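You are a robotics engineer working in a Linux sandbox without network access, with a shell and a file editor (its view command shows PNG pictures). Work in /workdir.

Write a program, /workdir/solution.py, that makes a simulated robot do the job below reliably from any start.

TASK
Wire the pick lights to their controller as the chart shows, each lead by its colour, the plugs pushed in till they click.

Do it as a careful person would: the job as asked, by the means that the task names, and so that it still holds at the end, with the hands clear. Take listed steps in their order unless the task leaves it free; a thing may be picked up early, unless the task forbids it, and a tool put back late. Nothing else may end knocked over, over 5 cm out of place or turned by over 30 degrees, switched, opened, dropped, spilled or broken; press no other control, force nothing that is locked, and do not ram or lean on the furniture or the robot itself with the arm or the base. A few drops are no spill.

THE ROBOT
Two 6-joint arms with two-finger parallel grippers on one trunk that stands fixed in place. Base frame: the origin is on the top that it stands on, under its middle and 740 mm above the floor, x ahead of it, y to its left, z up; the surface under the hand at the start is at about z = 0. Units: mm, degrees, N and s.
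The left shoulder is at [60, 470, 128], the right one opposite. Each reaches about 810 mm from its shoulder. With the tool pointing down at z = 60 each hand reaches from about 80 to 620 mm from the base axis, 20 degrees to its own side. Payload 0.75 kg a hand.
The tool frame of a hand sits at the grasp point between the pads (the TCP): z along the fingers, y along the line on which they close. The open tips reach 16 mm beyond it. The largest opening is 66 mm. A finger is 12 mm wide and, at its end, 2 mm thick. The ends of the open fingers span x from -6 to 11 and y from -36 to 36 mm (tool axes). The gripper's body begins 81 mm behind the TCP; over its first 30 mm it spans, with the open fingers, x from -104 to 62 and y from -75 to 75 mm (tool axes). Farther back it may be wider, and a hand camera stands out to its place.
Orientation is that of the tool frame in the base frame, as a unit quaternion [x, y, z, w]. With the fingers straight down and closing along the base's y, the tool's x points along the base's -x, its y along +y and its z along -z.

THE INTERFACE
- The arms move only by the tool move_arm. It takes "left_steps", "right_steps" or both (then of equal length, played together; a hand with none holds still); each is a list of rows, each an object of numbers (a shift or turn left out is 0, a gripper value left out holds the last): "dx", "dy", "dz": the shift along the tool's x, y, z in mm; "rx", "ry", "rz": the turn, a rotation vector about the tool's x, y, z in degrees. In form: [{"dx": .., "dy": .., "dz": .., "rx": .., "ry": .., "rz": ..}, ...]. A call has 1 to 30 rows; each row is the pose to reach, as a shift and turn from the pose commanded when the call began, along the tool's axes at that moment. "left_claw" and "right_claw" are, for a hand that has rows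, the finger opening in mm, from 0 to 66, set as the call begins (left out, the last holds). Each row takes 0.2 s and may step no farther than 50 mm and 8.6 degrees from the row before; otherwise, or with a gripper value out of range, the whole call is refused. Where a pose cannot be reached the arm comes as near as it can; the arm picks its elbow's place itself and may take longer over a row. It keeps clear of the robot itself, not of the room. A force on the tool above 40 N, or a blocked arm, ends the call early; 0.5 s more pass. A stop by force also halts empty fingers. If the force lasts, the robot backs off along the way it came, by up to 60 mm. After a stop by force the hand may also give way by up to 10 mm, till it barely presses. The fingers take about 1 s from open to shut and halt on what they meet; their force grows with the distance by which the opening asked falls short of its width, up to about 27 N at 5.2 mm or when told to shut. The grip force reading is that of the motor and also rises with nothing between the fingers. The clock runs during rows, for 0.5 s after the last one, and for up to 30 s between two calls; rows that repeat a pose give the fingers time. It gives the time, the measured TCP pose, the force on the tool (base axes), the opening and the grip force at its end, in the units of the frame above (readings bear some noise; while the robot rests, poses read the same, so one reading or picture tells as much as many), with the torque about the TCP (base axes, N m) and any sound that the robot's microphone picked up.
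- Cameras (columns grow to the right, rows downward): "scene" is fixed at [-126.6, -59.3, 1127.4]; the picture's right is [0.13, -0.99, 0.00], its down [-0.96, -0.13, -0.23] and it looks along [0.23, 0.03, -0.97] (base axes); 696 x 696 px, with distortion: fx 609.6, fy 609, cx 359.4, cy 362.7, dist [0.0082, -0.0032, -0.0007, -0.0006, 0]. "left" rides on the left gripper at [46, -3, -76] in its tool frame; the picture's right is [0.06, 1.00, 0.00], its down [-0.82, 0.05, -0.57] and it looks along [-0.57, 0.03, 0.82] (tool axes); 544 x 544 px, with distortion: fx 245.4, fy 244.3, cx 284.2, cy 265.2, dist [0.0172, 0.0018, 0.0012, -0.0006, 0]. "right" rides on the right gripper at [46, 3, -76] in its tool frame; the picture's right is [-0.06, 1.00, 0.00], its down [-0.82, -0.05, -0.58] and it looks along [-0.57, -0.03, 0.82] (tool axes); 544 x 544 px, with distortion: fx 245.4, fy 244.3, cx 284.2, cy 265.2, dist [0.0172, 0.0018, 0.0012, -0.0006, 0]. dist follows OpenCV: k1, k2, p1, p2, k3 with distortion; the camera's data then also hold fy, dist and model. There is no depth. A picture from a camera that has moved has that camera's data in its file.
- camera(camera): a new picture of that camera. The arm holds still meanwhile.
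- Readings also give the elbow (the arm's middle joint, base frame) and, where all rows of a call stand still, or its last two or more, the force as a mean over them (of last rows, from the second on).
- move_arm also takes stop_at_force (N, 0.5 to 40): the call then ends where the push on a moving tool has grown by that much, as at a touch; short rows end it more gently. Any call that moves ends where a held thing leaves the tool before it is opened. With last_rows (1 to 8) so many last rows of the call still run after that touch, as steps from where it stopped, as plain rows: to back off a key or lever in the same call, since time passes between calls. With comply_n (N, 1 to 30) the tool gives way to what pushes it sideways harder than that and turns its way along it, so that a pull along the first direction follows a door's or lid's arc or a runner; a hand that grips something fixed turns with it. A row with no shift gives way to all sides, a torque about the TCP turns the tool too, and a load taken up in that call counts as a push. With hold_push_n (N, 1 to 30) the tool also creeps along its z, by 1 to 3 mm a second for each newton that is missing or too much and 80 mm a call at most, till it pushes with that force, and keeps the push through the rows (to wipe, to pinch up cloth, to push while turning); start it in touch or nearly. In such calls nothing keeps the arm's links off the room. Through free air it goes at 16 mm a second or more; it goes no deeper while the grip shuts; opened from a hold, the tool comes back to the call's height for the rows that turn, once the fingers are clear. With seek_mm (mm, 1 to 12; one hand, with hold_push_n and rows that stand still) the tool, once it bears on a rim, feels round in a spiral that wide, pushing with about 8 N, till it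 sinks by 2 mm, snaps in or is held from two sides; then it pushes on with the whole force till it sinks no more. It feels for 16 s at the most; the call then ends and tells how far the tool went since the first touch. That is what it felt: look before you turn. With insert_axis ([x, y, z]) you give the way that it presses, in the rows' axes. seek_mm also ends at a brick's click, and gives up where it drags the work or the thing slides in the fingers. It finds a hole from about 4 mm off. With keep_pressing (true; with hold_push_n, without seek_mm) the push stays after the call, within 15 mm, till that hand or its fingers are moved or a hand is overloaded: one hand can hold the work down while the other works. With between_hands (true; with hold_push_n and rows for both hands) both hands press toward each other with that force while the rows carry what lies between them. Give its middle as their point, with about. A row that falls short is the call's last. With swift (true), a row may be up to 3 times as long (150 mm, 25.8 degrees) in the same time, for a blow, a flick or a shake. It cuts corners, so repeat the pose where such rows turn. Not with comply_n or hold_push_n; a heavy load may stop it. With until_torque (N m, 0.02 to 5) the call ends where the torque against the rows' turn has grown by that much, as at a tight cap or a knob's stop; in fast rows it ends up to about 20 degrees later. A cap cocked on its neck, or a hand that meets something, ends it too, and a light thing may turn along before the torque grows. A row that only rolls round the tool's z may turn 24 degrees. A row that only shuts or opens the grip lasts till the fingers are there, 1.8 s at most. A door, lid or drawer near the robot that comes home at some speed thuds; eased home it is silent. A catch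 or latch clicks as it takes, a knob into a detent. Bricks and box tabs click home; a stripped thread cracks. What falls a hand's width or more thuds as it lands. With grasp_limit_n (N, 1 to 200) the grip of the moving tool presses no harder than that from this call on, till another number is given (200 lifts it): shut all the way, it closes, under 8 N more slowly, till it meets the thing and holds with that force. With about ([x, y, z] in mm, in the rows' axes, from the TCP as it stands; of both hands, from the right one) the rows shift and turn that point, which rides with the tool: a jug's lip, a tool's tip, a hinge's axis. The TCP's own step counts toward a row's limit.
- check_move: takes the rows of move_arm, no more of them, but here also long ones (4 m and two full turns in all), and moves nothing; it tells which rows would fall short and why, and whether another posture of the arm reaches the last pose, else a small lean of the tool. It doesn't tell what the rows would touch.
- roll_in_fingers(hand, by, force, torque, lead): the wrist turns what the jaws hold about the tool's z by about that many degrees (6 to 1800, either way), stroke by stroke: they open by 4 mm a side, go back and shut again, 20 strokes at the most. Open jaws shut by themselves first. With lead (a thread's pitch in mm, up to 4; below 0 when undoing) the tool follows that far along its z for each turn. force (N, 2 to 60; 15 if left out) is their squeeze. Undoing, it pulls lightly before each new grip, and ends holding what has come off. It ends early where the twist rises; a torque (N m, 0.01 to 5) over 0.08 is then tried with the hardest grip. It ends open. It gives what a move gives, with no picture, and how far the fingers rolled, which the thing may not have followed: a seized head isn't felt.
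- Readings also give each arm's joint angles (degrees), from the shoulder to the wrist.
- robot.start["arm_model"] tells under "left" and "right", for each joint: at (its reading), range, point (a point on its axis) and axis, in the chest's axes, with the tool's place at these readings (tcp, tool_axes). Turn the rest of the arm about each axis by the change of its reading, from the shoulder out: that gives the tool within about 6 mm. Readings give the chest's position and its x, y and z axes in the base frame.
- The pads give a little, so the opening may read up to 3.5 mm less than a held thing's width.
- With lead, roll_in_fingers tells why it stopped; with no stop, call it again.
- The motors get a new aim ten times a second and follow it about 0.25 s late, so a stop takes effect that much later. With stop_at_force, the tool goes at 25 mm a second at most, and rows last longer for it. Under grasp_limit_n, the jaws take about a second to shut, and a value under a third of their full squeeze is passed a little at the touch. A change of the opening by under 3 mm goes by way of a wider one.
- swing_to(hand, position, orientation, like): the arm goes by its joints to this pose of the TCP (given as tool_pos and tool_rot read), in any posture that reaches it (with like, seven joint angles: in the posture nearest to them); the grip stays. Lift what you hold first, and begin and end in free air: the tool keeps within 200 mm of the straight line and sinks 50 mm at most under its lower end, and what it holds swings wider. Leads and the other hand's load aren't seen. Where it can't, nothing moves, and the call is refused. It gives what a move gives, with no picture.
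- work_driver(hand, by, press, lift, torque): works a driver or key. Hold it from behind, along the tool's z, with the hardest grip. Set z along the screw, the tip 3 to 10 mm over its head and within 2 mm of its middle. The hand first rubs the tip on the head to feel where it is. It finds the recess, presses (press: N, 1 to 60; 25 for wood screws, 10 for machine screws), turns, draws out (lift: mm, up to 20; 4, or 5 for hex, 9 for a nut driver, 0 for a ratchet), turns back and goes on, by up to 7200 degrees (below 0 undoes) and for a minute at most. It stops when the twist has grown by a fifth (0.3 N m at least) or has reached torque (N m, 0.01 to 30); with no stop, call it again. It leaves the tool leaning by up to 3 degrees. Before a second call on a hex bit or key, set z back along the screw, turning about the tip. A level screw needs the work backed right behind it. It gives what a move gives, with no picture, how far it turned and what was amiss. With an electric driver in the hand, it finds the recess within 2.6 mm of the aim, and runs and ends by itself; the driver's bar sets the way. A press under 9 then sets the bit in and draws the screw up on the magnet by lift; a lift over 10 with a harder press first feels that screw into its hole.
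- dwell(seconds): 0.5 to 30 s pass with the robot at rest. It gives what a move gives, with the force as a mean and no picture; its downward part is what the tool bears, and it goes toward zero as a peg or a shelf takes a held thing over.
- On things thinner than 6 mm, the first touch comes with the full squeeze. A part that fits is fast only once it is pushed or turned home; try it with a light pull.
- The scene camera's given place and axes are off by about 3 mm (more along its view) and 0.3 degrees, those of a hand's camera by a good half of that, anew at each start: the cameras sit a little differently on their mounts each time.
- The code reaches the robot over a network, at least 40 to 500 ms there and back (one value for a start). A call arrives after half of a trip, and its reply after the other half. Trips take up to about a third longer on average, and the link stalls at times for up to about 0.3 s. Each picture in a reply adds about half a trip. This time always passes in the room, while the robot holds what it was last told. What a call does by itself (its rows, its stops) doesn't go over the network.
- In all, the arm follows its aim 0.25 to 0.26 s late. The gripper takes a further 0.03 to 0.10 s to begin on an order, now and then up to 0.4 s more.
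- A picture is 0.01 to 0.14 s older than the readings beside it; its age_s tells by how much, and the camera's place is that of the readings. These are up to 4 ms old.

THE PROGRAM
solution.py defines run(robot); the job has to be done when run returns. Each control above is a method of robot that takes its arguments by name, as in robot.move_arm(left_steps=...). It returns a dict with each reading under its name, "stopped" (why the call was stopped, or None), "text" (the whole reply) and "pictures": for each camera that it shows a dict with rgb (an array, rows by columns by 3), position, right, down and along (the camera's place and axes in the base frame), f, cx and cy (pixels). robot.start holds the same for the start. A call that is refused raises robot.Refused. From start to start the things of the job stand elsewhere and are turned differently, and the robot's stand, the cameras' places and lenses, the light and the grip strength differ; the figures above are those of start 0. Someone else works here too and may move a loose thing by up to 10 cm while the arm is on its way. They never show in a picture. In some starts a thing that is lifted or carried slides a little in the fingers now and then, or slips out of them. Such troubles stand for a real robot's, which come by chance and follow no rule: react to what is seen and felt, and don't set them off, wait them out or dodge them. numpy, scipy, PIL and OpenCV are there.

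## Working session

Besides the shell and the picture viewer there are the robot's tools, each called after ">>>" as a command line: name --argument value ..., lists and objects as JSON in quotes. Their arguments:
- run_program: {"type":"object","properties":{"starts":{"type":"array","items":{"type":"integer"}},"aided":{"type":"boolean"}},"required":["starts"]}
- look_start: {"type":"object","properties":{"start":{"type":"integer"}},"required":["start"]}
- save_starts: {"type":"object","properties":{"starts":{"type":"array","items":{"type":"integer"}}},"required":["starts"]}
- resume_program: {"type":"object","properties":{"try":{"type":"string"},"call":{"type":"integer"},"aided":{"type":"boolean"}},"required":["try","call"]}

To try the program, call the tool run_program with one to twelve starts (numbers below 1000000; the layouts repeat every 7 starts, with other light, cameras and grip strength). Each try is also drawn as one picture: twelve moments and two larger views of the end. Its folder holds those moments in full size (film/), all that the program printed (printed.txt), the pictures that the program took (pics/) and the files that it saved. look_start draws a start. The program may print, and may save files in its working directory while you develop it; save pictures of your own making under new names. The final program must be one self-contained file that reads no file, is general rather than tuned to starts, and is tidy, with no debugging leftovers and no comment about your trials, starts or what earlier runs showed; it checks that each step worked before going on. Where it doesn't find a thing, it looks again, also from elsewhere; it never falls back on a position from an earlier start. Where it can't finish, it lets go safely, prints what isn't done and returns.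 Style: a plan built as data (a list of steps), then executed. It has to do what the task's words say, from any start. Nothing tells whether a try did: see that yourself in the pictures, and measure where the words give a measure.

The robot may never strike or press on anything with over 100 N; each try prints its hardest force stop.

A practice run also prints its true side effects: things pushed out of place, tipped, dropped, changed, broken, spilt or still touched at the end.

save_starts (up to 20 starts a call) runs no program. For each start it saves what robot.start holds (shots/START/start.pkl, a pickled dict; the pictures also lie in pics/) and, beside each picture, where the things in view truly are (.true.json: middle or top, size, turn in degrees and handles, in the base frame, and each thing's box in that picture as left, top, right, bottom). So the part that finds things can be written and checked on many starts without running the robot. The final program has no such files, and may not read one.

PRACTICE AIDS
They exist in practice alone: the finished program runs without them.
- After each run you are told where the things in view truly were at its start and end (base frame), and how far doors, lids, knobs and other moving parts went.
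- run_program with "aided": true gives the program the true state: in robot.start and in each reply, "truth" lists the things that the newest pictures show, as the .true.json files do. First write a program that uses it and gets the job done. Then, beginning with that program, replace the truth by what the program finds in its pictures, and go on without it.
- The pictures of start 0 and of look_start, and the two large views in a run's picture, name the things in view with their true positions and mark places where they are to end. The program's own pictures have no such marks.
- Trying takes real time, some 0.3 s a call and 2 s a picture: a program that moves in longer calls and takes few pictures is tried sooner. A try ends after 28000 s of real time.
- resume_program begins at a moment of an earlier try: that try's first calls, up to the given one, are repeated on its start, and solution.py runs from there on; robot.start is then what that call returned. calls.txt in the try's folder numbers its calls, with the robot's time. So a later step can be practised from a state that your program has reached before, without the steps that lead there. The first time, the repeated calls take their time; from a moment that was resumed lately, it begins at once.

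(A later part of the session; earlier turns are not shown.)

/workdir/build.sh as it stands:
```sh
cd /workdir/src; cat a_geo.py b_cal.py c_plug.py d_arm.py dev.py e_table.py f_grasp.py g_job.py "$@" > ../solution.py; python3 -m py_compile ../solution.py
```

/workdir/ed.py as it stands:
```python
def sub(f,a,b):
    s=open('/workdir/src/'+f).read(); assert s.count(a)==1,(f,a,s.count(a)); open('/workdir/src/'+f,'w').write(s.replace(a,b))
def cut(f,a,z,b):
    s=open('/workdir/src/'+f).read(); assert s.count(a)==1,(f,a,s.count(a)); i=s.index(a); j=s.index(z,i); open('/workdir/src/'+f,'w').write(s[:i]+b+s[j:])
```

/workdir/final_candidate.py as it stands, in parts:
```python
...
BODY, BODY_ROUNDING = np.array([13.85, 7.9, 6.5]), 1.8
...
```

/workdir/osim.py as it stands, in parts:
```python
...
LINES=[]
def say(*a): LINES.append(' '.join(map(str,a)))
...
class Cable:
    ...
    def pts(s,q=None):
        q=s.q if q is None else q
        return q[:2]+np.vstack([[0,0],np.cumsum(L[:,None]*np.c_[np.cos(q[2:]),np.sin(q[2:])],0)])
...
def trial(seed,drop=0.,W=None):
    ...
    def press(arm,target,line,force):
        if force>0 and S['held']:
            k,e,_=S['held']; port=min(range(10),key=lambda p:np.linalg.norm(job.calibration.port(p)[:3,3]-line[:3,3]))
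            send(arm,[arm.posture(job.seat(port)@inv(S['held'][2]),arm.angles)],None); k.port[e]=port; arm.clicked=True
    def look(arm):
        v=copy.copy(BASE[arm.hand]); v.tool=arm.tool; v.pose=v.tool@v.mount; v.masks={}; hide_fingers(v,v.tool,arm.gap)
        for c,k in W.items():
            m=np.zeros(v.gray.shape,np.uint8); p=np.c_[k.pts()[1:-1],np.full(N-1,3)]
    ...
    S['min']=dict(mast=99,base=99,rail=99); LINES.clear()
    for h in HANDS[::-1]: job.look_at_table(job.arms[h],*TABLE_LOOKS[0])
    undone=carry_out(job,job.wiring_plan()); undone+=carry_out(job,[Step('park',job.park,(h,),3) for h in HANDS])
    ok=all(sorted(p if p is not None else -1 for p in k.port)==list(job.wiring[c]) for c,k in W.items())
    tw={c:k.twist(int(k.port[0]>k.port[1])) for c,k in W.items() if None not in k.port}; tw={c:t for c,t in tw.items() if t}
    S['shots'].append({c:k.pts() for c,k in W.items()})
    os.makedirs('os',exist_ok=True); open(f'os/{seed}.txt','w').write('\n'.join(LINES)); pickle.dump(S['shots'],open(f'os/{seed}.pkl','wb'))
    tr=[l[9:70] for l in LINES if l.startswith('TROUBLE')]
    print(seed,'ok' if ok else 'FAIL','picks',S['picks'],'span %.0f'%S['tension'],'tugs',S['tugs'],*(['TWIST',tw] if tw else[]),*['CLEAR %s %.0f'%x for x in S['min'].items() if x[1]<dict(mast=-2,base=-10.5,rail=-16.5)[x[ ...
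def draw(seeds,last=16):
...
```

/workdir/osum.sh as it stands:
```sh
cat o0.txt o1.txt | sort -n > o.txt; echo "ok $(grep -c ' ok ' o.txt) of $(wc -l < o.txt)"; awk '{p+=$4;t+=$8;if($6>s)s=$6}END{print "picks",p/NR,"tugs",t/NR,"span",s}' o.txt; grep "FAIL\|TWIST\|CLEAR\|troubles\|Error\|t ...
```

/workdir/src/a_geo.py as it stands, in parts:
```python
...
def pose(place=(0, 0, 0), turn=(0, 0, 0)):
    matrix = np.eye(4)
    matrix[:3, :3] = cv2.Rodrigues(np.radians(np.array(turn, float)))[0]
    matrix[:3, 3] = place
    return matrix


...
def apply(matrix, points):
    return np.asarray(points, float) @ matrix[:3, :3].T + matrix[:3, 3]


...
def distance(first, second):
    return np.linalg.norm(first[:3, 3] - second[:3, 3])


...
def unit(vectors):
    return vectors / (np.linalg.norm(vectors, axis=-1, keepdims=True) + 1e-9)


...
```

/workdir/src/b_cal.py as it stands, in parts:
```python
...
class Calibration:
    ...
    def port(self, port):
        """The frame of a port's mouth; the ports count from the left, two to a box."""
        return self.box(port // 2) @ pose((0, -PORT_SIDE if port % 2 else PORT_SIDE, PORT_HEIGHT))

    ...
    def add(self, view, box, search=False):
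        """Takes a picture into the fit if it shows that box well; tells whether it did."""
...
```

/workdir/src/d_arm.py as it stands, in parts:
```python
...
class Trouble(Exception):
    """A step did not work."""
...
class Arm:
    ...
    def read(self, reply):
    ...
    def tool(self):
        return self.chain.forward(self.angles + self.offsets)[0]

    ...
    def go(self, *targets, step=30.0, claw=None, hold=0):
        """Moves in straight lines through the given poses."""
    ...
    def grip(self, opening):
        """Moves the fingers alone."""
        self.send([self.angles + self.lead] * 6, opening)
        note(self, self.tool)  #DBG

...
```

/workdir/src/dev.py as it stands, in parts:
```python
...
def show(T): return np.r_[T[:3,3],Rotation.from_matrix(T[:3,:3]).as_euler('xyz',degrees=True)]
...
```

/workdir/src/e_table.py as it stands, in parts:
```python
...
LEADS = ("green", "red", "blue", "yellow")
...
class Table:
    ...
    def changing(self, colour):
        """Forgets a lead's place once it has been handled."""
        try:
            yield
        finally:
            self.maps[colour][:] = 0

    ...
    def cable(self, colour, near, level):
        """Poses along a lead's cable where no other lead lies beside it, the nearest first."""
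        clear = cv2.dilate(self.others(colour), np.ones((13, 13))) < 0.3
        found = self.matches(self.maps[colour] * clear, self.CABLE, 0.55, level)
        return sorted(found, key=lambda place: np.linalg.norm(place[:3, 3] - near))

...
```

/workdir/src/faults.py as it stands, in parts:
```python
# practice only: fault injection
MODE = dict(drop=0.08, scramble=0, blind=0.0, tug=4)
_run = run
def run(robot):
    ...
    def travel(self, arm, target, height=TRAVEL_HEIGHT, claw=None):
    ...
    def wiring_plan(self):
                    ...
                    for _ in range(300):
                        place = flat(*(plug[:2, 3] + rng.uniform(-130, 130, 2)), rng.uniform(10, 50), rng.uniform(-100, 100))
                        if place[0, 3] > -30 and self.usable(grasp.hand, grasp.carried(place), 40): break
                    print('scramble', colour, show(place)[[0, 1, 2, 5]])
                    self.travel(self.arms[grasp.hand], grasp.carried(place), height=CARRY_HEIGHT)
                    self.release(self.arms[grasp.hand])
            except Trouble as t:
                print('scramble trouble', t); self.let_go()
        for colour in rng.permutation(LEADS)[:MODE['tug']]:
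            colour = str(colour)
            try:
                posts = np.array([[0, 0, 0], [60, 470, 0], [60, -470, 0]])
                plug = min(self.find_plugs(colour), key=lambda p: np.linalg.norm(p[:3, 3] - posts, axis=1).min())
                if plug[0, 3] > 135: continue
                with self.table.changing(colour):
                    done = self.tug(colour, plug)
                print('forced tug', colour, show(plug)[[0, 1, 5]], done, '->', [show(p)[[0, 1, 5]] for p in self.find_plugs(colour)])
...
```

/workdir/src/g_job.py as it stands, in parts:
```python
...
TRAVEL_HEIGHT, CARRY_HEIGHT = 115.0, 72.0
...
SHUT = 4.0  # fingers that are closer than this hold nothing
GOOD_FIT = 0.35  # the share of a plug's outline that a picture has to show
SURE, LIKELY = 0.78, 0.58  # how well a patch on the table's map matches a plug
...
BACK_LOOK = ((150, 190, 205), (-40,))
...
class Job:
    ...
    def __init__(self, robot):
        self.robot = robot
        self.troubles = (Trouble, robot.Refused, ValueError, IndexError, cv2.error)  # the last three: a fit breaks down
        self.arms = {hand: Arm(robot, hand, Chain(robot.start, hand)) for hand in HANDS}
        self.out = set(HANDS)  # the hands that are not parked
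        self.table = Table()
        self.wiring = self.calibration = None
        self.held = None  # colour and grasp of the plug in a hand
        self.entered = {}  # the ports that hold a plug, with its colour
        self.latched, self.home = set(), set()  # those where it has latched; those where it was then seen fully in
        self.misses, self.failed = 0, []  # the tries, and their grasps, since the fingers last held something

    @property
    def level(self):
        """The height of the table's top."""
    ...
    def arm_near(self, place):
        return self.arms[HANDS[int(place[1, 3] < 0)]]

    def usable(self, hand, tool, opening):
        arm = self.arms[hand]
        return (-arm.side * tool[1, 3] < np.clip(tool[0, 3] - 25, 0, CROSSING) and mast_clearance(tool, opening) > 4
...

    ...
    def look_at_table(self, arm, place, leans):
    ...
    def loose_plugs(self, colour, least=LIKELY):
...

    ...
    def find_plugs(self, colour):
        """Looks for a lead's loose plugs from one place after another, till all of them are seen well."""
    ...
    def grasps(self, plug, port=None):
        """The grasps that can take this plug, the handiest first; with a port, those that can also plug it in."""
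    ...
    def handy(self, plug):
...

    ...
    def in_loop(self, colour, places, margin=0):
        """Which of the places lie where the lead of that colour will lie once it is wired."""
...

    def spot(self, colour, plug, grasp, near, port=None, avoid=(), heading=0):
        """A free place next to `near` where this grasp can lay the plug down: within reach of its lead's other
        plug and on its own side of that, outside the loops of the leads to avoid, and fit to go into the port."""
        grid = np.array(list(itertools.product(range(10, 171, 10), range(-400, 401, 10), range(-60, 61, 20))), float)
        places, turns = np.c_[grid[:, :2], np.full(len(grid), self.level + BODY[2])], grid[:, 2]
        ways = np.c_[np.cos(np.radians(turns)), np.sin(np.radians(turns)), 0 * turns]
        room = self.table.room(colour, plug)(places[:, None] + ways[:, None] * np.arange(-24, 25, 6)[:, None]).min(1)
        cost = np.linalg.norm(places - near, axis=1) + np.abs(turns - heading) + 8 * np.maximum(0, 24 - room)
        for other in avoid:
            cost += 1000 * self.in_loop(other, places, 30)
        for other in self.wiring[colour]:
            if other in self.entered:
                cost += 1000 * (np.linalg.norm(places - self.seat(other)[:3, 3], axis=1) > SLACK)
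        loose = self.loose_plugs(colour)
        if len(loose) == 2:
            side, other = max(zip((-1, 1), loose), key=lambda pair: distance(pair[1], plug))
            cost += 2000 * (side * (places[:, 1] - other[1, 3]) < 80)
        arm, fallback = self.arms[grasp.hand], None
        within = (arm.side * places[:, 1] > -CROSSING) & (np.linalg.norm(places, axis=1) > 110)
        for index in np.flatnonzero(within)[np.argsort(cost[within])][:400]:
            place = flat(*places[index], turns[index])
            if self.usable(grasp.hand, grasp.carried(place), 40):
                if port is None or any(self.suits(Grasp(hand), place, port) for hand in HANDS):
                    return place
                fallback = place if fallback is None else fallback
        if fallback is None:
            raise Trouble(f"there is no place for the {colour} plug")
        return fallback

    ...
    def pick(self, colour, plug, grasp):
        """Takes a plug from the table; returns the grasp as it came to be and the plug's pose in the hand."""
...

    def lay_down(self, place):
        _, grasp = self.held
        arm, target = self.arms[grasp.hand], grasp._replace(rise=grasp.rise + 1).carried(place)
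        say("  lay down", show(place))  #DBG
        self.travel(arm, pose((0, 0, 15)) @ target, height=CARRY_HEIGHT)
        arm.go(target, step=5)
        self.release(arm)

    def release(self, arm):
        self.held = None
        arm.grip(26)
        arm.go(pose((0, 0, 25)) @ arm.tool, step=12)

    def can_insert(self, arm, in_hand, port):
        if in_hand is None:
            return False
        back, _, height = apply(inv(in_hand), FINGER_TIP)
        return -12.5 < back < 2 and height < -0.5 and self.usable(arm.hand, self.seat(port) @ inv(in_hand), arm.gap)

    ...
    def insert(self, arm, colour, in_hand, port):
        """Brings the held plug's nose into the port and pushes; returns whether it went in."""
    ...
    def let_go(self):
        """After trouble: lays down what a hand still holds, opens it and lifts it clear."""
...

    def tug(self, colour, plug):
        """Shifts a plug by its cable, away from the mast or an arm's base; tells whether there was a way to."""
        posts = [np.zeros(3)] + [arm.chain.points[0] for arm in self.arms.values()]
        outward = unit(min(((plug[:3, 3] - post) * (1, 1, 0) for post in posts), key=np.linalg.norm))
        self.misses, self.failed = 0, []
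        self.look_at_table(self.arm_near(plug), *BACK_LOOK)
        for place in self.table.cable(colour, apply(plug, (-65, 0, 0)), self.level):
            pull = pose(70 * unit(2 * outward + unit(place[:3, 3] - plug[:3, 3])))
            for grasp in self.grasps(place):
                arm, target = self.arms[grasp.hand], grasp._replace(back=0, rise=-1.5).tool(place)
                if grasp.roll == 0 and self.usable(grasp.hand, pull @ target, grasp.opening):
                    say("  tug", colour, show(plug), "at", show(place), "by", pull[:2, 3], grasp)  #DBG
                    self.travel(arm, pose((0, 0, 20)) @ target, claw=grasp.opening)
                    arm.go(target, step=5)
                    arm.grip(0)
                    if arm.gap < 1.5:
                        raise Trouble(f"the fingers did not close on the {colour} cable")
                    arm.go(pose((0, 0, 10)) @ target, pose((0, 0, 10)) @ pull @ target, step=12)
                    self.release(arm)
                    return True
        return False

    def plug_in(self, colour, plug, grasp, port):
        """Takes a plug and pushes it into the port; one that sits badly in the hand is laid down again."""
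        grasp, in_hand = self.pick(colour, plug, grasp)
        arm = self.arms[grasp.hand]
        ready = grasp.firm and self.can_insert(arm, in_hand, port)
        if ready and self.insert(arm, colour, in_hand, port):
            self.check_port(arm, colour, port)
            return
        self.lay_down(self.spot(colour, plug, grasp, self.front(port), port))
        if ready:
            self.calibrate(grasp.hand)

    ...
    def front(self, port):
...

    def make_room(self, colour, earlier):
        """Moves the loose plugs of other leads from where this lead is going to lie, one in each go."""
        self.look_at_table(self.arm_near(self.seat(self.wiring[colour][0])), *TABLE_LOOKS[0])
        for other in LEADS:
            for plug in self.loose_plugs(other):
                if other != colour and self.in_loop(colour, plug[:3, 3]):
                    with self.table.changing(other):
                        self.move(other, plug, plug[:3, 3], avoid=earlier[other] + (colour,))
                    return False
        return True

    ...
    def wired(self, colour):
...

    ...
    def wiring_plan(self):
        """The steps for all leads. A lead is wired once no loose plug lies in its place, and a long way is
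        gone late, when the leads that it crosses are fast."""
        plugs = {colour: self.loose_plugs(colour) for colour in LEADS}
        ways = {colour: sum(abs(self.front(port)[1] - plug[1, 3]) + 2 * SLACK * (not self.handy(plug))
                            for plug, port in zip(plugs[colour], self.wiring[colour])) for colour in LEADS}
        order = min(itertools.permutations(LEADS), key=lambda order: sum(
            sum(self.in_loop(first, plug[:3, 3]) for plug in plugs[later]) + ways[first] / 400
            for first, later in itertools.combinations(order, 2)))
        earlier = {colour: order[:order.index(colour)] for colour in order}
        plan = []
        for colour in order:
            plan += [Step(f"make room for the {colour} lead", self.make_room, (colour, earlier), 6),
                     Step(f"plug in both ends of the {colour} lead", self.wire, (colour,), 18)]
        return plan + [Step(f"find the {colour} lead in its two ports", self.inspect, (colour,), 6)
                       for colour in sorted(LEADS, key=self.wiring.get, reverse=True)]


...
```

View /workdir/v/s.png

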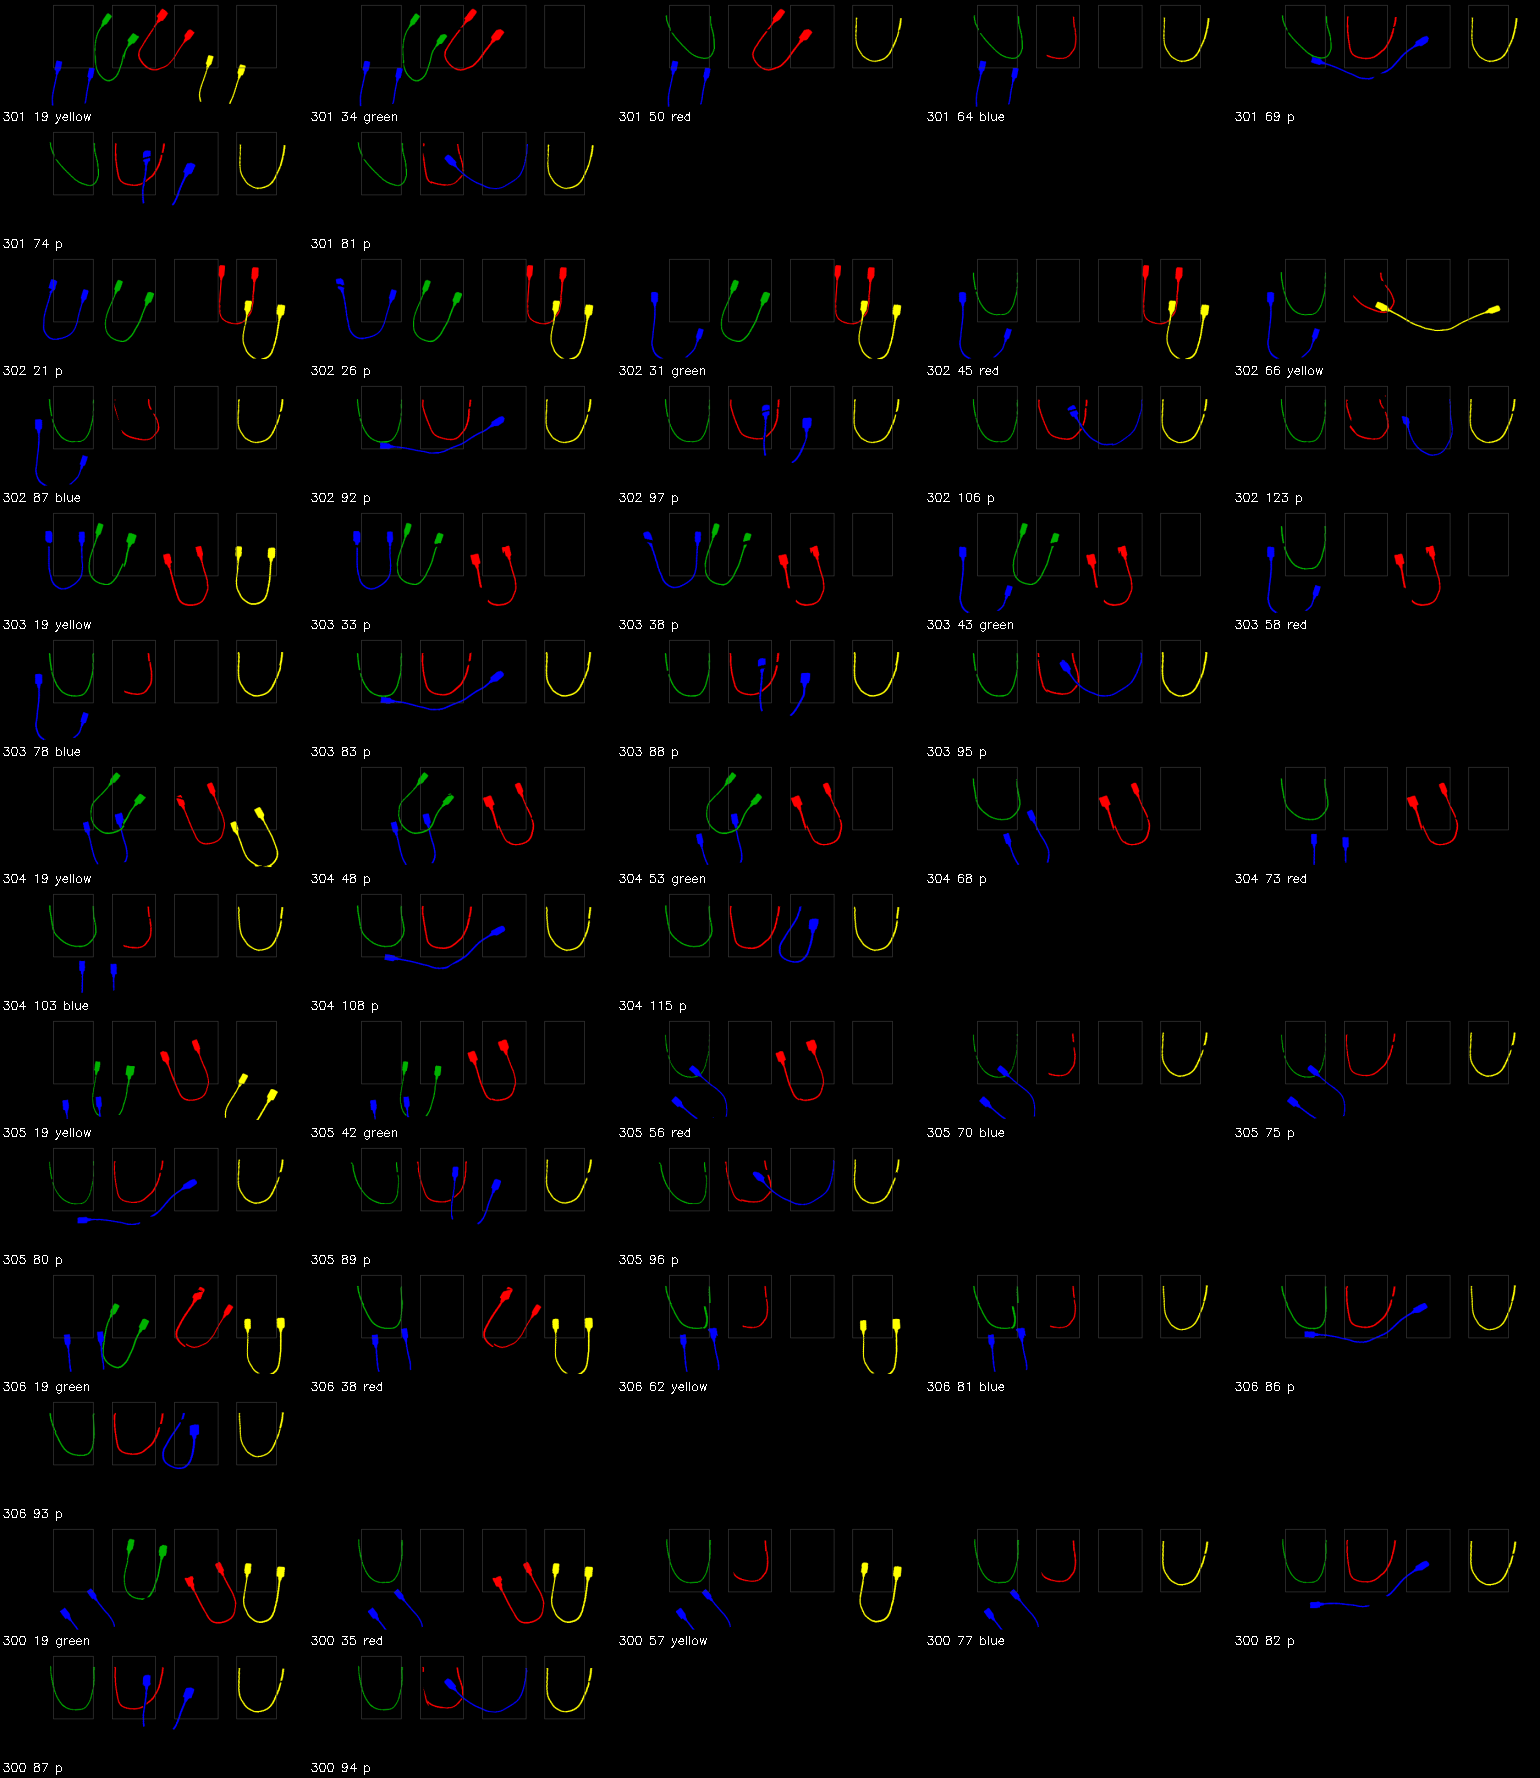

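```bash
cd /workdir; for d in runs/028_*; do echo "$d $(grep -c TROUBLE $d/log.txt) gaps: $(grep -E '^[0-9]+ [lr] pick ' $d/log.txt | awk '{print $NF}' | awk '$1<20' | uniq | tr '\n' ' ')"; done | cut -c1-260; for d in runs/030_* runs/031_*; do grep -E '^[0-9]+ [lr] pick ' $d/log.txt | awk '{print $NF}' | awk '$1<20'; done | sort -n | uniq -c | tr '\n' ' '; cat src/c_plug.py
```

```text
runs/028_start141 1 gaps: 14.6 15.0 14.5 14.9 14.8 15.0 15.1 14.7 14.9 14.8 14.7 15.2 15.1 14.5 14.9 
runs/028_start142 0 gaps: 16.7 15.5 15.1 15.0 14.8 14.7 15.1 15.0 14.9 15.1 14.9 15.2 15.1 15.2 14.8 14.7 15.1 14.9 
runs/028_start145 10 gaps: 15.2 15.1 14.9 14.8 12.2 12.1 
runs/028_start147 11 gaps: 14.8 15.0 14.9 15.0 15.3 14.8 14.6 14.8 14.7 18.9 19.2 0.3 19.6 7.4 19.0 19.1 19.3 
runs/028_start148 11 gaps: 14.8 14.9 14.8 14.7 14.6 15.2 14.7 15.0 11.7 12.0 11.9 11.8 11.7 11.8 
runs/028_start149 2 gaps: 15.0 15.9 15.6 15.1 15.0 15.2 15.0 15.1 15.0 14.9 14.8 16.1 15.2 15.0 14.9 16.6 16.1 15.0 15.1 
runs/028_start150 7 gaps: 14.9 15.1 15.0 14.8 14.7 14.9 14.6 14.5 14.9 17.7 15.1 15.0 14.9 15.0 14.9 14.8 15.1 15.0 14.9 14.4 14.7 14.6 
runs/028_start151 1 gaps: 14.5 15.0 14.9 14.7 15.0 14.9 14.6 14.9 14.8 15.0 14.9 14.8 14.7 15.1 
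      2 7.7       1 7.9       2 8.0       5 14.5      25 14.6      51 14.7      67 14.8      73 14.9      54 15.0      39 15.1      20 15.2       5 15.3       1 15.4       2 15.6       2 15.8       1 16.1       1 16.5       1 17.1       1 17.2       1 19.6       1 19.9 # ---------------------------------------------------------------- plugs

# A plug's frame lies in the middle of its coloured body; x points to the nose, z to the side with the tab.
BODY, BODY_ROUNDING = np.array([13.85, 7.9, 6.5]), 1.8
NOSE, BOOT, BOOT_RADII = 13.0, 10.0, (4.8, 3.35)
TIP = BODY[0] + NOSE


def plug_outline(plug, eye):
    """Edge rows of the outline that a plug's body and boot show to an eye."""
    eye, core, rows = apply(inv(plug), eye), BODY - BODY_ROUNDING, []
    for axis, count in ((0, 12), (1, 7), (2, 4)):
        along, others = np.eye(3)[axis], [i for i in range(3) if i != axis]
        for signs in itertools.product((-1, 1), repeat=2):
            corner = np.zeros(3)
            corner[others] = signs
            out = unit(np.cross(along, corner * core - eye))
            out *= np.sign(out @ corner)
            if (out * corner >= 0).all():
                rows += [np.r_[(corner + t * along) * core + BODY_ROUNDING * out, out, along]
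                         for t in np.linspace(-0.92, 0.92, count)]
    for sign, t in itertools.product((-1, 1), np.linspace(0.35, 0.95, 5)):
        out = sign * unit(np.cross((1, 0, 0), eye))
        rows.append(np.r_[(-BODY[0] - BOOT * t, 0, 0) + out * np.interp(t, (0, 1), BOOT_RADII), out, 1, 0, 0])
    return placed(plug, np.array(rows))


def plug_patch(view, plug, margin):
    """A mask of the pixels that a plug covers."""
    corners = np.array(list(itertools.product((-1, 1), repeat=3))) * (BODY + margin)
    boot = corners * (1, 0.55, 0.6) - (BOOT, 0, 0)
    patch = np.zeros(view.gray.shape, np.uint8)
    for points in (apply(plug, corners), apply(plug, boot)):
        if (view.local(points)[:, 2] > 20).all():
            cv2.fillConvexPoly(patch, cv2.convexHull(view.project(points).round().astype(np.int32)), 1)
    return patch


def trace_plug(view, colour, plug, reach):
    """Where the picture has the edge of that colour, across each point of the plug's outline."""
    edges = plug_outline(plug, view.pose[:3, 3])
    pixels, normals = view.normals(edges)
    offsets = np.arange(-reach - 2.5, reach + 2.6, 0.5)
    line = (pixels[:, None] + normals[:, None] * offsets[:, None]).clip(-9, 9999)
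    inside, light = sample(view.mask(colour), line, cv2.INTER_LINEAR), sample(view.light, line)
    strength = np.linalg.norm(light[:, 6:-4] - light[:, 4:-6], axis=2)
    offset, _, good = peaks(strength, inside[:, :-10] - inside[:, 10:] > 0.6, offsets[5:-5])
    good &= (pixels.min(1) > 5) & (pixels.max(1) < min(view.gray.shape) - 6)
    return edges[good, :3], (pixels + normals * offset[:, None])[good], normals[good], len(edges)


Fit = namedtuple("Fit", "pose share")


def fit_plug(views, colour, guess, spread):
    """Fits a plug's pose to its outlines; spread says how sure the guess is, along its own axes."""
    plug, prior = guess, np.diag(np.array(spread, float) ** -2)
    for reach in (16, 12, 8, 6, 4, 3, 2, 2):
        traces = [trace_plug(view, colour, plug, reach) for view in views]
        errors, slopes = zip(*(view.misfit(*trace[:3]) for view, trace in zip(views, traces)))
        error, slope = np.concatenate(errors), np.vstack(slopes) @ own_twists(plug)
        away, rest = difference(inv(guess) @ plug, np.eye(4)), error
        for _ in range(3):
            weights = 1 / (1 + (rest / (0.25 * reach)) ** 2) / 0.4 ** 2
            information = slope.T * weights @ slope + prior
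            change = -np.linalg.solve(information, slope.T * weights @ error + prior @ away)
            rest = error + slope @ change
        plug = plug @ pose(change[:3], change[3:])
    share = (np.abs(rest) < 0.7).sum() / sum(trace[3] for trace in traces)
    return Fit(plug, share)
```

```bash
cd /workdir; python3 - <<'E'
from ed import *
sub('g_job.py','''        for other in avoid:
            cost += 1000 * self.in_loop(other, places, 30)
''','''        for other in LEADS:
            cost += 1000 * (other in avoid) * self.in_loop(other, places, 30)
            cost += 100 * self.wired(other) * self.in_loop(other, places, 5)
''')
sub('g_job.py','''            cost += 2000 * (side * (places[:, 1] - other[1, 3]) < 45)
''','''            cost += np.interp(side * (places[:, 1] - other[1, 3]), (44, 45, 80), (2000, 50, 0))
''')
cut('g_job.py','''        plugs = {colour: self.loose_plugs(colour) for colour in LEADS}''','''        earlier = {''','''        plugs = {colour: self.loose_plugs(colour) for colour in LEADS}
        goals = {colour: self.front(self.wiring[colour][0])[1] for colour in LEADS}
        ways = {colour: goals[colour] - plugs[colour][0][1, 3] if plugs[colour] else 0 for colour in LEADS}

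        def hindrance(first, later):
            apart = goals[first] - goals[later]
            crossing = apart * (apart - ways[first] + ways[later]) < 0 and abs(ways[first]) > abs(ways[later])
            return (sum(self.in_loop(first, plug[:3, 3]) for plug in plugs[later]) + 3 * crossing
                    + 0.3 * sum(not self.handy(plug) for plug in plugs[first]) + abs(ways[first]) / 2000)

        costs = {pair: hindrance(*pair) for pair in itertools.permutations(LEADS, 2)}
        order = min(itertools.permutations(LEADS), key=lambda o: sum(map(costs.get, itertools.combinations(o, 2))))
''')
cut('g_job.py','''    def tug(self''','''    def plug_in(''','''    def tug(self, colour, plug):
        """Shifts a plug by its cable, away from the mast or an arm's base; tells whether there was a way to."""
        posts = [np.zeros(3)] + [arm.chain.points[0] for arm in self.arms.values()]
        outward = unit(min(((plug[:3, 3] - post) * (1, 1, 0) for post in posts), key=np.linalg.norm))
        self.misses, self.failed = 0, []
        self.look_at_table(self.arm_near(plug), *BACK_LOOK)
        for place in self.table.cable(colour, apply(plug, (-65, 0, 0)), self.level):
            pull = pose(70 * unit(2 * outward + unit(place[:3, 3] - plug[:3, 3])))
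            for grasp in self.grasps(place):
                arm, target = self.arms[grasp.hand], grasp._replace(back=0, rise=1.5).tool(place)
                if (grasp.roll == 0 and all(distance(place, other) > 20 for other in self.tugged)
                        and self.usable(grasp.hand, pull @ target, grasp.opening)):
                    say("  tug", colour, show(plug), "at", show(place), "by", pull[:2, 3], grasp)  #DBG
                    self.tugged.append(place)
                    self.travel(arm, pose((0, 0, 20)) @ target, claw=grasp.opening)
                    arm.go(target, step=5)
                    arm.grip(0)
                    if arm.gap < 1.5:
                        raise Trouble(f"the fingers did not close on the {colour} cable")
                    arm.go(pose((0, 0, 10)) @ target, pose((0, 0, 10)) @ pull @ target, step=12)
                    self.release(arm)
                    self.tugged = []
                    return True
        self.tugged = []
        return False

''')
sub('g_job.py','''since the fingers last held something
''','''since the fingers last held something
        self.tugged = []  # the places where the fingers have just missed a cable
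        self.tipping = 45  # how far, and which way, the next plug that lies on its side is tipped
''')
cut('g_job.py','''    def lay_down(self''','''    def release(''','''    def lay_down(self, place):
        """Lays the held plug on the table; one that was taken lying on its side is tipped over, each way in turn."""
        _, grasp = self.held
        arm, rolls = self.arms[grasp.hand], ()
        if grasp.back < BODY[0] and arm.gap < FLAT:
            rolls = self.tipping, self.tipping = self.tipping, -self.tipping
        *tipped, upright = (grasp._replace(rise=grasp.rise + 1, roll=roll).tool(place) for roll in (*rolls, 0))
        target = next((tool for tool in tipped if self.usable(grasp.hand, tool, 30)), upright)
        say("  lay down", show(place), "tipped" * (target is not upright), rolls)  #DBG
        self.travel(arm, pose((0, 0, 15)) @ target, height=CARRY_HEIGHT)
        arm.go(target, step=5)
        self.release(arm)

''')
sub('g_job.py','''            rolls = self.tipping, self.tipping = self.tipping, -self.tipping
''','''            self.tipping *= -1
            rolls = (self.tipping, -self.tipping)
''')
sub('g_job.py','''        if in_hand is None:
            return False''','''        if in_hand is None or arm.gap < FLAT:
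            return False''')
sub('g_job.py','''GOOD_FIT =''','''FLAT = 13.3  # they stay wider than this on a plug that lies flat, and not on one that lies on its side
GOOD_FIT =''')
s=open('osim.py').read()
s=s.replace("k.port[e]=port; arm.clicked=True","""k.port[e]=port; arm.clicked=True
            if None not in k.port:
                for c,o in W.items():
                    if None in o.port and not o.__dict__.get('late') and any(cv2.pointPolygonTest(k.pts().astype(np.float32),tuple(map(float,p)),True)>3 for p in o.pts()): S.setdefault('under',set()).add(c+'<'+str(port))""")
s=s.replace("*(['TWIST',tw] if tw else[]),","*(['TWIST',tw] if tw else[]),*(['UNDER',S['under']] if 'under' in S else[]),''.join(l.split()[-2][0] for l in LINES if l.startswith('STEP plug')),")
open('osim.py','w').write(s)
E
sed -i 's/FAIL\\|TWIST/FAIL\\|UNDER\\|TWIST/' osum.sh
(python3 osim.py "range(0,100,2)" > o0.txt 2>&1 &) ; (python3 osim.py "range(1,100,2)" > o1.txt 2>&1 &); 
python3 - <<'E'
import sys; sys.path.insert(0,'/workdir')
from ed import *
sub('faults.py',"MODE = dict(drop=0.08, scramble=0, blind=0.0, tug=4)","MODE = dict(drop=0.05, scramble=0, blind=0.0, tug=2, side=2)")
sub('faults.py','''        for colour in rng.permutation(LEADS)[:MODE['tug']]:''','''        for colour in rng.permutation(LEADS)[:MODE['side']]:
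            colour = str(colour)
            try:
                plugs = [p for p in self.find_plugs(colour) if self.handy(p) and p[0, 3] < 190]
                if not plugs: continue
                plug = plugs[rng.integers(len(plugs))]
                with self.table.changing(colour):
                    grasp, _ = self.pick(colour, plug, next(self.grasps(plug)))
                    arm = self.arms[grasp.hand]
                    ok = [t for t in (grasp._replace(rise=9, roll=r).tool(plug) for r in rng.permutation([58, -58])) if self.usable(grasp.hand, t, 30)]
                    print('side', colour, show(plug)[[0, 1, 5]], len(ok))
                    if ok:
                        self.travel(arm, ok[0], height=CARRY_HEIGHT); self.release(arm)
                    else: self.lay_down(plug)
            except Trouble as t:
                print('side trouble', t); self.let_go()
        for colour in rng.permutation(LEADS)[:MODE['tug']]:''')
E
sh build.sh faults.py
```

```text
Traceback (most recent call last):
  File "<stdin>", line 8, in <module>
  File "/workdir/ed.py", line 2, in sub
    s=open('/workdir/src/'+f).read(); assert s.count(a)==1,(f,a,s.count(a)); open('/workdir/src/'+f,'w').write(s.replace(a,b))
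                                             ^^^^^^^^^^^^^
AssertionError: ('g_job.py', '            cost += 2000 * (side * (places[:, 1] - other[1, 3]) < 45)\n', 0)
```

>>> run_program --starts '[140,141,142,143,144,145,146]'

```text
start 140: the program ran to its end; ended at 748 s after 455 calls; force stops 0; side effects: none; picture: runs/032_start140/film.png
truly, at the start (base frame, mm): red lead middle [108.0, -5.0, 3.0]; red plug middle [209.0, -21.0, 7.0], turned -125.0 degrees; red plug middle [156.0, -95.0, 7.0], turned -125.0 degrees; green lead middle [88.0, 129.0, 3.0]; green plug middle [196.0, 131.0, 7.0], turned -125.0 degrees; green plug middle [145.0, 57.0, 7.0], turned -125.0 degrees; blue lead middle [-29.0, 234.0, 3.0]; blue plug middle [69.0, 261.0, 7.0], turned -101.0 degrees; blue plug middle [51.0, 173.0, 7.0], turned -101.0 degrees; yellow lead middle [-12.0, -167.0, 3.0]; yellow plug middle [89.0, -150.0, 7.0], turned -106.0 degrees; yellow plug middle [63.0, -236.0, 7.0], turned -106.0 degrees; wiring chart middle [434.0, -16.0, 131.0], turned -87.0 degrees
truly, at the end (base frame, mm): red lead middle [135.0, 55.0, 18.0]; red plug middle [222.0, 114.0, 34.0], turned -90.0 degrees; red plug middle [222.0, -4.0, 34.0], turned -90.0 degrees; green lead middle [137.0, 203.0, 18.0]; green plug middle [222.0, 274.0, 33.0], turned -90.0 degrees; green plug middle [222.0, 166.0, 33.0], turned -89.0 degrees; blue lead middle [135.0, -116.0, 18.0]; blue plug middle [222.0, -56.0, 34.0], turned -90.0 degrees; blue plug middle [222.0, -174.0, 34.0], turned -90.0 degrees; yellow lead middle [134.0, -280.0, 17.0]; yellow plug middle [222.0, -226.0, 34.0], turned -90.0 degrees; yellow plug middle [222.0, -334.0, 34.0], turned -90.0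 degrees; clip box middle [180.0, 600.0, 9.0], turned -95.0 degrees; soap box middle [50.0, 600.0, 9.0], turned -86.0 degrees; teal mailer right inner wall middle [88.0, 706.0, 2.0], turned to 0.0 degrees (shut 90.0, open 0.0); teal mailer right wall top middle [88.0, 740.0, 2.0], turned to 0.0 degrees (shut 90.0, open 0.0)
truly, parts that move: teal mailer right inner wall turns from 90 (shut) to 0 (open) degrees: 0 at the start, 0 to 0 on the way, 0 at the end; teal mailer right wall top turns from 90 (shut) to 0 (open) degrees: 0 at the start, 0 to 0 on the way, 0 at the end
side yellow [  60.5 -240.   -20. ] 1
side green [146.  57. -30.] 0
forced tug yellow [  87.5 -153.   -20. ] True -> [array([  89. , -208.5,  -10. ]), array([  59., -252.,   10.])]
forced tug blue [ 51.5 172.5 -10. ] True -> [array([ 71., 264., -30.]), array([ 35., 225., -20.])]
Trouble at the step 'plug in both ends of the red lead': INJECTED drop red [192.  11.  72.]
Trouble at the step 'plug in both ends of the blue lead': INJECTED drop blue [162. -23.  72.]
All four leads are wired as the chart shows, and every plug has latched.
picks 14 touches 12 shoves 0 troubles 2 pulls 0 views 136

start 141: the program ran to its end; ended at 819 s after 435 calls; force stops 0; side effects: none; picture: runs/032_start141/film.png
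truly, at the start (base frame, mm): red lead middle [113.0, -224.0, 3.0]; red plug middle [207.0, -185.0, 7.0], turned -94.0 degrees; red plug middle [201.0, -275.0, 7.0], turned -94.0 degrees; green lead middle [66.0, 87.0, 3.0]; green plug middle [168.0, 97.0, 7.0], turned -111.0 degrees; green plug middle [135.0, 13.0, 7.0], turned -111.0 degrees; blue lead middle [69.0, 258.0, 3.0]; blue plug middle [170.0, 275.0, 7.0], turned -107.0 degrees; blue plug middle [143.0, 189.0, 7.0], turned -107.0 degrees; yellow lead middle [16.0, -290.0, 4.0]; yellow plug middle [113.0, -257.0, 7.0], turned -97.0 degrees; yellow plug middle [102.0, -346.0, 7.0], turned -97.0 degrees; wiring chart middle [405.0, 75.0, 131.0], turned -86.0 degrees
truly, at the end (base frame, mm): red lead middle [141.0, 45.0, 13.0]; red plug middle [222.0, 114.0, 34.0], turned -90.0 degrees; red plug middle [221.0, -4.0, 35.0], turned -89.0 degrees; green lead middle [134.0, 218.0, 18.0]; green plug middle [222.0, 274.0, 34.0], turned -90.0 degrees; green plug middle [223.0, 166.0, 34.0], turned -90.0 degrees; blue lead middle [135.0, -113.0, 17.0]; blue plug middle [222.0, -56.0, 34.0], turned -90.0 degrees; blue plug middle [222.0, -174.0, 34.0], turned -90.0 degrees; yellow lead middle [134.0, -278.0, 17.0]; yellow plug middle [222.0, -226.0, 33.0], turned -90.0 degrees; yellow plug middle [222.0, -334.0, 33.0], turned -90.0 degrees; wiring chart middle [405.0, 75.0, 131.0], turned -86.0 degrees
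truly, parts that move: teal mailer right back ear turns from 90 (shut) to 0 (open) degrees: 0 at the start, 0 to 0 on the way, 0 at the end; teal mailer right lid wing turns from 90 (shut) to 0 (open) degrees: 0 at the start, 0 to 0 on the way, 0 at the end
side green [132.5  13.5 -20. ] 0
forced tug green [131.  15. -20.] True -> [array([194. ,  85.5, -50. ]), array([152. ,   1.5, -50. ])]
tug trouble the right hand did not get to [   8. -328.   34.]
Trouble at the step 'plug in both ends of the blue lead': INJECTED drop blue [165. -35.  72.]
All four leads are wired as the chart shows, and every plug has latched.
picks 16 touches 8 shoves 0 troubles 1 pulls 0 views 134

start 142: the program ran to its end; ended at 653 s after 388 calls; force stops 0; side effects: none; picture: runs/032_start142/film.png
truly, at the start (base frame, mm): red lead middle [35.0, -101.0, 3.0]; red plug middle [113.0, -36.0, 7.0], turned -77.0 degrees; red plug middle [134.0, -124.0, 7.0], turned -77.0 degrees; green lead middle [96.0, 133.0, 3.0]; green plug middle [197.0, 148.0, 7.0], turned -108.0 degrees; green plug middle [170.0, 62.0, 7.0], turned -108.0 degrees; blue lead middle [84.0, 243.0, 3.0]; blue plug middle [176.0, 286.0, 7.0], turned -91.0 degrees; blue plug middle [175.0, 196.0, 7.0], turned -91.0 degrees; yellow lead middle [40.0, -272.0, 3.0]; yellow plug middle [133.0, -231.0, 7.0], turned -93.0 degrees; yellow plug middle [129.0, -321.0, 7.0], turned -93.0 degrees; wiring chart middle [483.0, -22.0, 131.0], turned -96.0 degrees
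truly, at the end (base frame, mm): red lead middle [135.0, 55.0, 17.0]; red plug middle [222.0, 114.0, 34.0], turned -90.0 degrees; red plug middle [222.0, -4.0, 34.0], turned -90.0 degrees; green lead middle [134.0, 220.0, 17.0]; green plug middle [222.0, 274.0, 33.0], turned -90.0 degrees; green plug middle [222.0, 166.0, 33.0], turned -90.0 degrees; blue lead middle [135.0, -114.0, 17.0]; blue plug middle [222.0, -56.0, 33.0], turned -90.0 degrees; blue plug middle [222.0, -174.0, 34.0], turned -90.0 degrees; yellow lead middle [134.0, -280.0, 18.0]; yellow plug middle [222.0, -226.0, 34.0], turned -90.0 degrees; yellow plug middle [222.0, -334.0, 33.0], turned -90.0 degrees
side red [110. -39.  10.] 0
side green [167.  60. -20.] 0
forced tug red [108.5 -39.   10. ] True -> [array([117.5, -36. ,  40. ]), array([ 155. , -127.5,   40. ])]
Trouble at the step 'make room for the green lead': INJECTED drop blue [ 31. 191.  72.]
All four leads are wired as the chart shows, and every plug has latched.
picks 14 touches 8 shoves 0 troubles 1 pulls 0 views 119

start 143: the program ran to its end; ended at 766 s after 459 calls; force stops 0; side effects: none; picture: runs/032_start143/film.png
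truly, at the start (base frame, mm): red lead middle [78.0, -148.0, 3.0]; red plug middle [146.0, -72.0, 7.0], turned -67.0 degrees; red plug middle [180.0, -155.0, 7.0], turned -67.0 degrees; green lead middle [107.0, 125.0, 6.0]; green plug middle [207.0, 106.0, 7.0], turned -129.0 degrees; green plug middle [150.0, 36.0, 7.0], turned -129.0 degrees; blue lead middle [-3.0, 117.0, 3.0]; blue plug middle [75.0, 184.0, 7.0], turned -76.0 degrees; blue plug middle [97.0, 96.0, 7.0], turned -76.0 degrees; yellow lead middle [14.0, -294.0, 3.0]; yellow plug middle [77.0, -220.0, 7.0], turned -68.0 degrees; yellow plug middle [116.0, -287.0, 7.0], turned -60.0 degrees; wiring chart middle [459.0, -146.0, 131.0], turned -99.0 degrees
truly, at the end (base frame, mm): red lead middle [135.0, 54.0, 18.0]; red plug middle [222.0, 114.0, 34.0], turned -90.0 degrees; red plug middle [223.0, -4.0, 34.0], turned -90.0 degrees; green lead middle [136.0, 217.0, 19.0]; green plug middle [223.0, 274.0, 34.0], turned -90.0 degrees; green plug middle [222.0, 166.0, 34.0], turned -90.0 degrees; blue lead middle [135.0, -116.0, 17.0]; blue plug middle [223.0, -56.0, 34.0], turned -90.0 degrees; blue plug middle [222.0, -174.0, 34.0], turned -90.0 degrees; yellow lead middle [133.0, -279.0, 17.0]; yellow plug middle [222.0, -226.0, 33.0], turned -91.0 degrees; yellow plug middle [221.0, -334.0, 34.0], turned -90.0 degrees; clip box middle [180.0, 600.0, 9.0], turned -95.0 degrees; soap box middle [50.0, 600.0, 9.0], turned -86.0 degrees; wiring chart middle [459.0, -146.0, 131.0], turned -99.0 degrees; teal mailer right inner wall middle [88.0, 706.0, 2.0], turned to 0.0 degrees (shut 90.0, open 0.0)
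truly, parts that move: teal mailer right inner wall turns from 90 (shut) to 0 (open) degrees: 0 at the start, 0 to 0 on the way, 0 at the end
side yellow [  68.  -220.5   20. ] 1
side blue [ 72.5 181.5  10. ] 0
forced tug blue [93.5 94.5 10. ] True -> [array([ 81.5, 208.5,   0. ]), array([117.5, 147. ,   0. ])]
Trouble at the step 'plug in both ends of the yellow lead': INJECTED drop yellow [ 156. -327.   72.]
Trouble at the step 'plug in both ends of the blue lead': INJECTED drop blue [149.   9.  72.]
All four leads are wired as the chart shows, and every plug has latched.
picks 16 touches 11 shoves 0 troubles 2 pulls 0 views 140

start 144: the program ran to its end; ended at 556 s after 362 calls; force stops 0; side effects: none; picture: runs/032_start144/film.png
truly, at the start (base frame, mm): red lead middle [70.0, -100.0, 3.0]; red plug middle [141.0, -28.0, 7.0], turned -71.0 degrees; red plug middle [171.0, -113.0, 7.0], turned -71.0 degrees; green lead middle [20.0, 125.0, 3.0]; green plug middle [117.0, 156.0, 7.0], turned -99.0 degrees; green plug middle [103.0, 67.0, 7.0], turned -99.0 degrees; blue lead middle [-74.0, 190.0, 3.0]; blue plug middle [13.0, 243.0, 7.0], turned -85.0 degrees; blue plug middle [21.0, 153.0, 7.0], turned -85.0 degrees; yellow lead middle [-24.0, -237.0, 3.0]; yellow plug middle [78.0, -242.0, 7.0], turned -119.0 degrees; yellow plug middle [35.0, -321.0, 7.0], turned -119.0 degrees; wiring chart middle [428.0, 67.0, 131.0], turned -91.0 degrees
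truly, at the end (base frame, mm): red lead middle [135.0, 55.0, 17.0]; red plug middle [222.0, 114.0, 34.0], turned -90.0 degrees; red plug middle [222.0, -4.0, 33.0], turned -90.0 degrees; green lead middle [133.0, 219.0, 18.0]; green plug middle [222.0, 274.0, 33.0], turned -89.0 degrees; green plug middle [223.0, 166.0, 34.0], turned -90.0 degrees; blue lead middle [135.0, -116.0, 16.0]; blue plug middle [222.0, -56.0, 33.0], turned -90.0 degrees; blue plug middle [222.0, -174.0, 33.0], turned -90.0 degrees; yellow lead middle [133.0, -279.0, 17.0]; yellow plug middle [221.0, -226.0, 33.0], turned -90.0 degrees; yellow plug middle [222.0, -334.0, 33.0], turned -90.0 degrees; clip box middle [180.0, 600.0, 9.0], turned -95.0 degrees; wiring chart middle [428.0, 67.0, 131.0], turned -91.0 degrees
side red [ 168.5 -114.    30. ] 0
side green [113. 153. -10.] 0
forced tug blue [ 18.5 148.5   0. ] True -> [array([  6.5, 244.5, -20. ]), array([-11.5, 183. , -20. ])]
All four leads are wired as the chart shows, and every plug has latched.
picks 12 touches 8 shoves 0 troubles 0 pulls 0 views 111

start 145: the program ran to its end; ended at 879 s after 424 calls; force stops 0; side effects: none; picture: runs/032_start145/film.png
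truly, at the start (base frame, mm): red lead middle [79.0, -116.0, 3.0]; red plug middle [181.0, -124.0, 7.0], turned -121.0 degrees; red plug middle [135.0, -201.0, 7.0], turned -121.0 degrees; green lead middle [35.0, 101.0, 3.0]; green plug middle [141.0, 107.0, 7.0], turned -118.0 degrees; green plug middle [99.0, 27.0, 7.0], turned -118.0 degrees; blue lead middle [-28.0, 185.0, 3.0]; blue plug middle [60.0, 237.0, 7.0], turned -85.0 degrees; blue plug middle [67.0, 147.0, 7.0], turned -85.0 degrees; yellow lead middle [7.0, -302.0, 3.0]; yellow plug middle [97.0, -253.0, 7.0], turned -88.0 degrees; yellow plug middle [101.0, -343.0, 7.0], turned -88.0 degrees; wiring chart middle [438.0, -130.0, 131.0], turned -77.0 degrees
truly, at the end (base frame, mm): red lead middle [135.0, 55.0, 17.0]; red plug middle [222.0, 114.0, 34.0], turned -90.0 degrees; red plug middle [222.0, -4.0, 33.0], turned -90.0 degrees; green lead middle [135.0, 212.0, 18.0]; green plug middle [223.0, 274.0, 34.0], turned -90.0 degrees; green plug middle [222.0, 166.0, 34.0], turned -90.0 degrees; blue lead middle [135.0, -116.0, 18.0]; blue plug middle [223.0, -56.0, 34.0], turned -90.0 degrees; blue plug middle [222.0, -174.0, 34.0], turned -90.0 degrees; yellow lead middle [133.0, -281.0, 17.0]; yellow plug middle [222.0, -226.0, 33.0], turned -90.0 degrees; yellow plug middle [222.0, -334.0, 33.0], turned -90.0 degrees; wiring chart middle [438.0, -130.0, 131.0], turned -77.0 degrees
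side blue [ 60.5 237.   10. ] 1
side yellow [ 101.  -256.5    0. ] 1
forced tug blue [ 68. 144.   0.] True -> [array([ 60.5, 252. , -20. ]), array([ 53. , 184.5, -20. ])]
forced tug green [101.  27. -30.] True -> [array([164.,  99., -60.]), array([113.,  27., -60.])]
All four leads are wired as the chart shows, and every plug has latched.
picks 14 touches 10 shoves 0 troubles 0 pulls 0 views 128

start 146: the program ran to its end; ended at 687 s after 383 calls; force stops 0; side effects: none; picture: runs/032_start146/film.png
truly, at the start (base frame, mm): red lead middle [31.0, -179.0, 3.0]; red plug middle [94.0, -98.0, 7.0], turned -64.0 degrees; red plug middle [133.0, -179.0, 7.0], turned -64.0 degrees; green lead middle [95.0, 37.0, 3.0]; green plug middle [193.0, 65.0, 7.0], turned -100.0 degrees; green plug middle [177.0, -23.0, 7.0], turned -100.0 degrees; blue lead middle [-41.0, 154.0, 3.0]; blue plug middle [5.0, 245.0, 7.0], turned -53.0 degrees; yellow lead middle [35.0, -293.0, 3.0]; yellow plug middle [131.0, -257.0, 7.0], turned -96.0 degrees; yellow plug middle [122.0, -347.0, 7.0], turned -96.0 degrees; wiring chart middle [449.0, -29.0, 131.0], turned -102.0 degrees
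truly, at the end (base frame, mm): red lead middle [135.0, 55.0, 17.0]; red plug middle [222.0, 114.0, 34.0], turned -90.0 degrees; red plug middle [222.0, -4.0, 34.0], turned -90.0 degrees; green lead middle [134.0, 220.0, 17.0]; green plug middle [222.0, 274.0, 33.0], turned -90.0 degrees; green plug middle [222.0, 166.0, 33.0], turned -90.0 degrees; blue lead middle [135.0, -115.0, 18.0]; blue plug middle [222.0, -56.0, 34.0], turned -90.0 degrees; blue plug middle [222.0, -174.0, 34.0], turned -90.0 degrees; yellow lead middle [134.0, -280.0, 17.0]; yellow plug middle [222.0, -226.0, 33.0], turned -90.0 degrees; yellow plug middle [222.0, -334.0, 33.0], turned -90.0 degrees; clip box middle [180.0, 600.0, 9.0], turned -95.0 degrees; soap box middle [50.0, 600.0, 9.0], turned -86.0 degrees; teal mailer right inner wall middle [88.0, 706.0, 2.0], turned to 0.0 degrees (shut 90.0, open 0.0); teal mailer right wall top middle [88.0, 740.0, 2.0], turned to 0.0 degrees (shut 90.0, open 0.0)
truly, parts that move: teal mailer right inner wall turns from 90 (shut) to 0 (open) degrees: 0 at the start, 0 to 0 on the way, 0 at the end; teal mailer right wall top turns from 90 (shut) to 0 (open) degrees: 0 at the start, 0 to 0 on the way, 0 at the end; teal mailer right lid wing turns from 90 (shut) to 0 (open) degrees: 0 at the start, 0 to 0 on the way, 0 at the end
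side yellow [ 128. -258.  -10.] 1
side green [177.5 -25.5 -10. ] 0
forced tug red [ 95. -99.  30.] True -> [array([ 102.5, -160.5,   20. ]), array([ 132.5, -183. ,   40. ])]
All four leads are wired as the chart shows, and every plug has latched.
picks 14 touches 8 shoves 0 troubles 0 pulls 0 views 117
```

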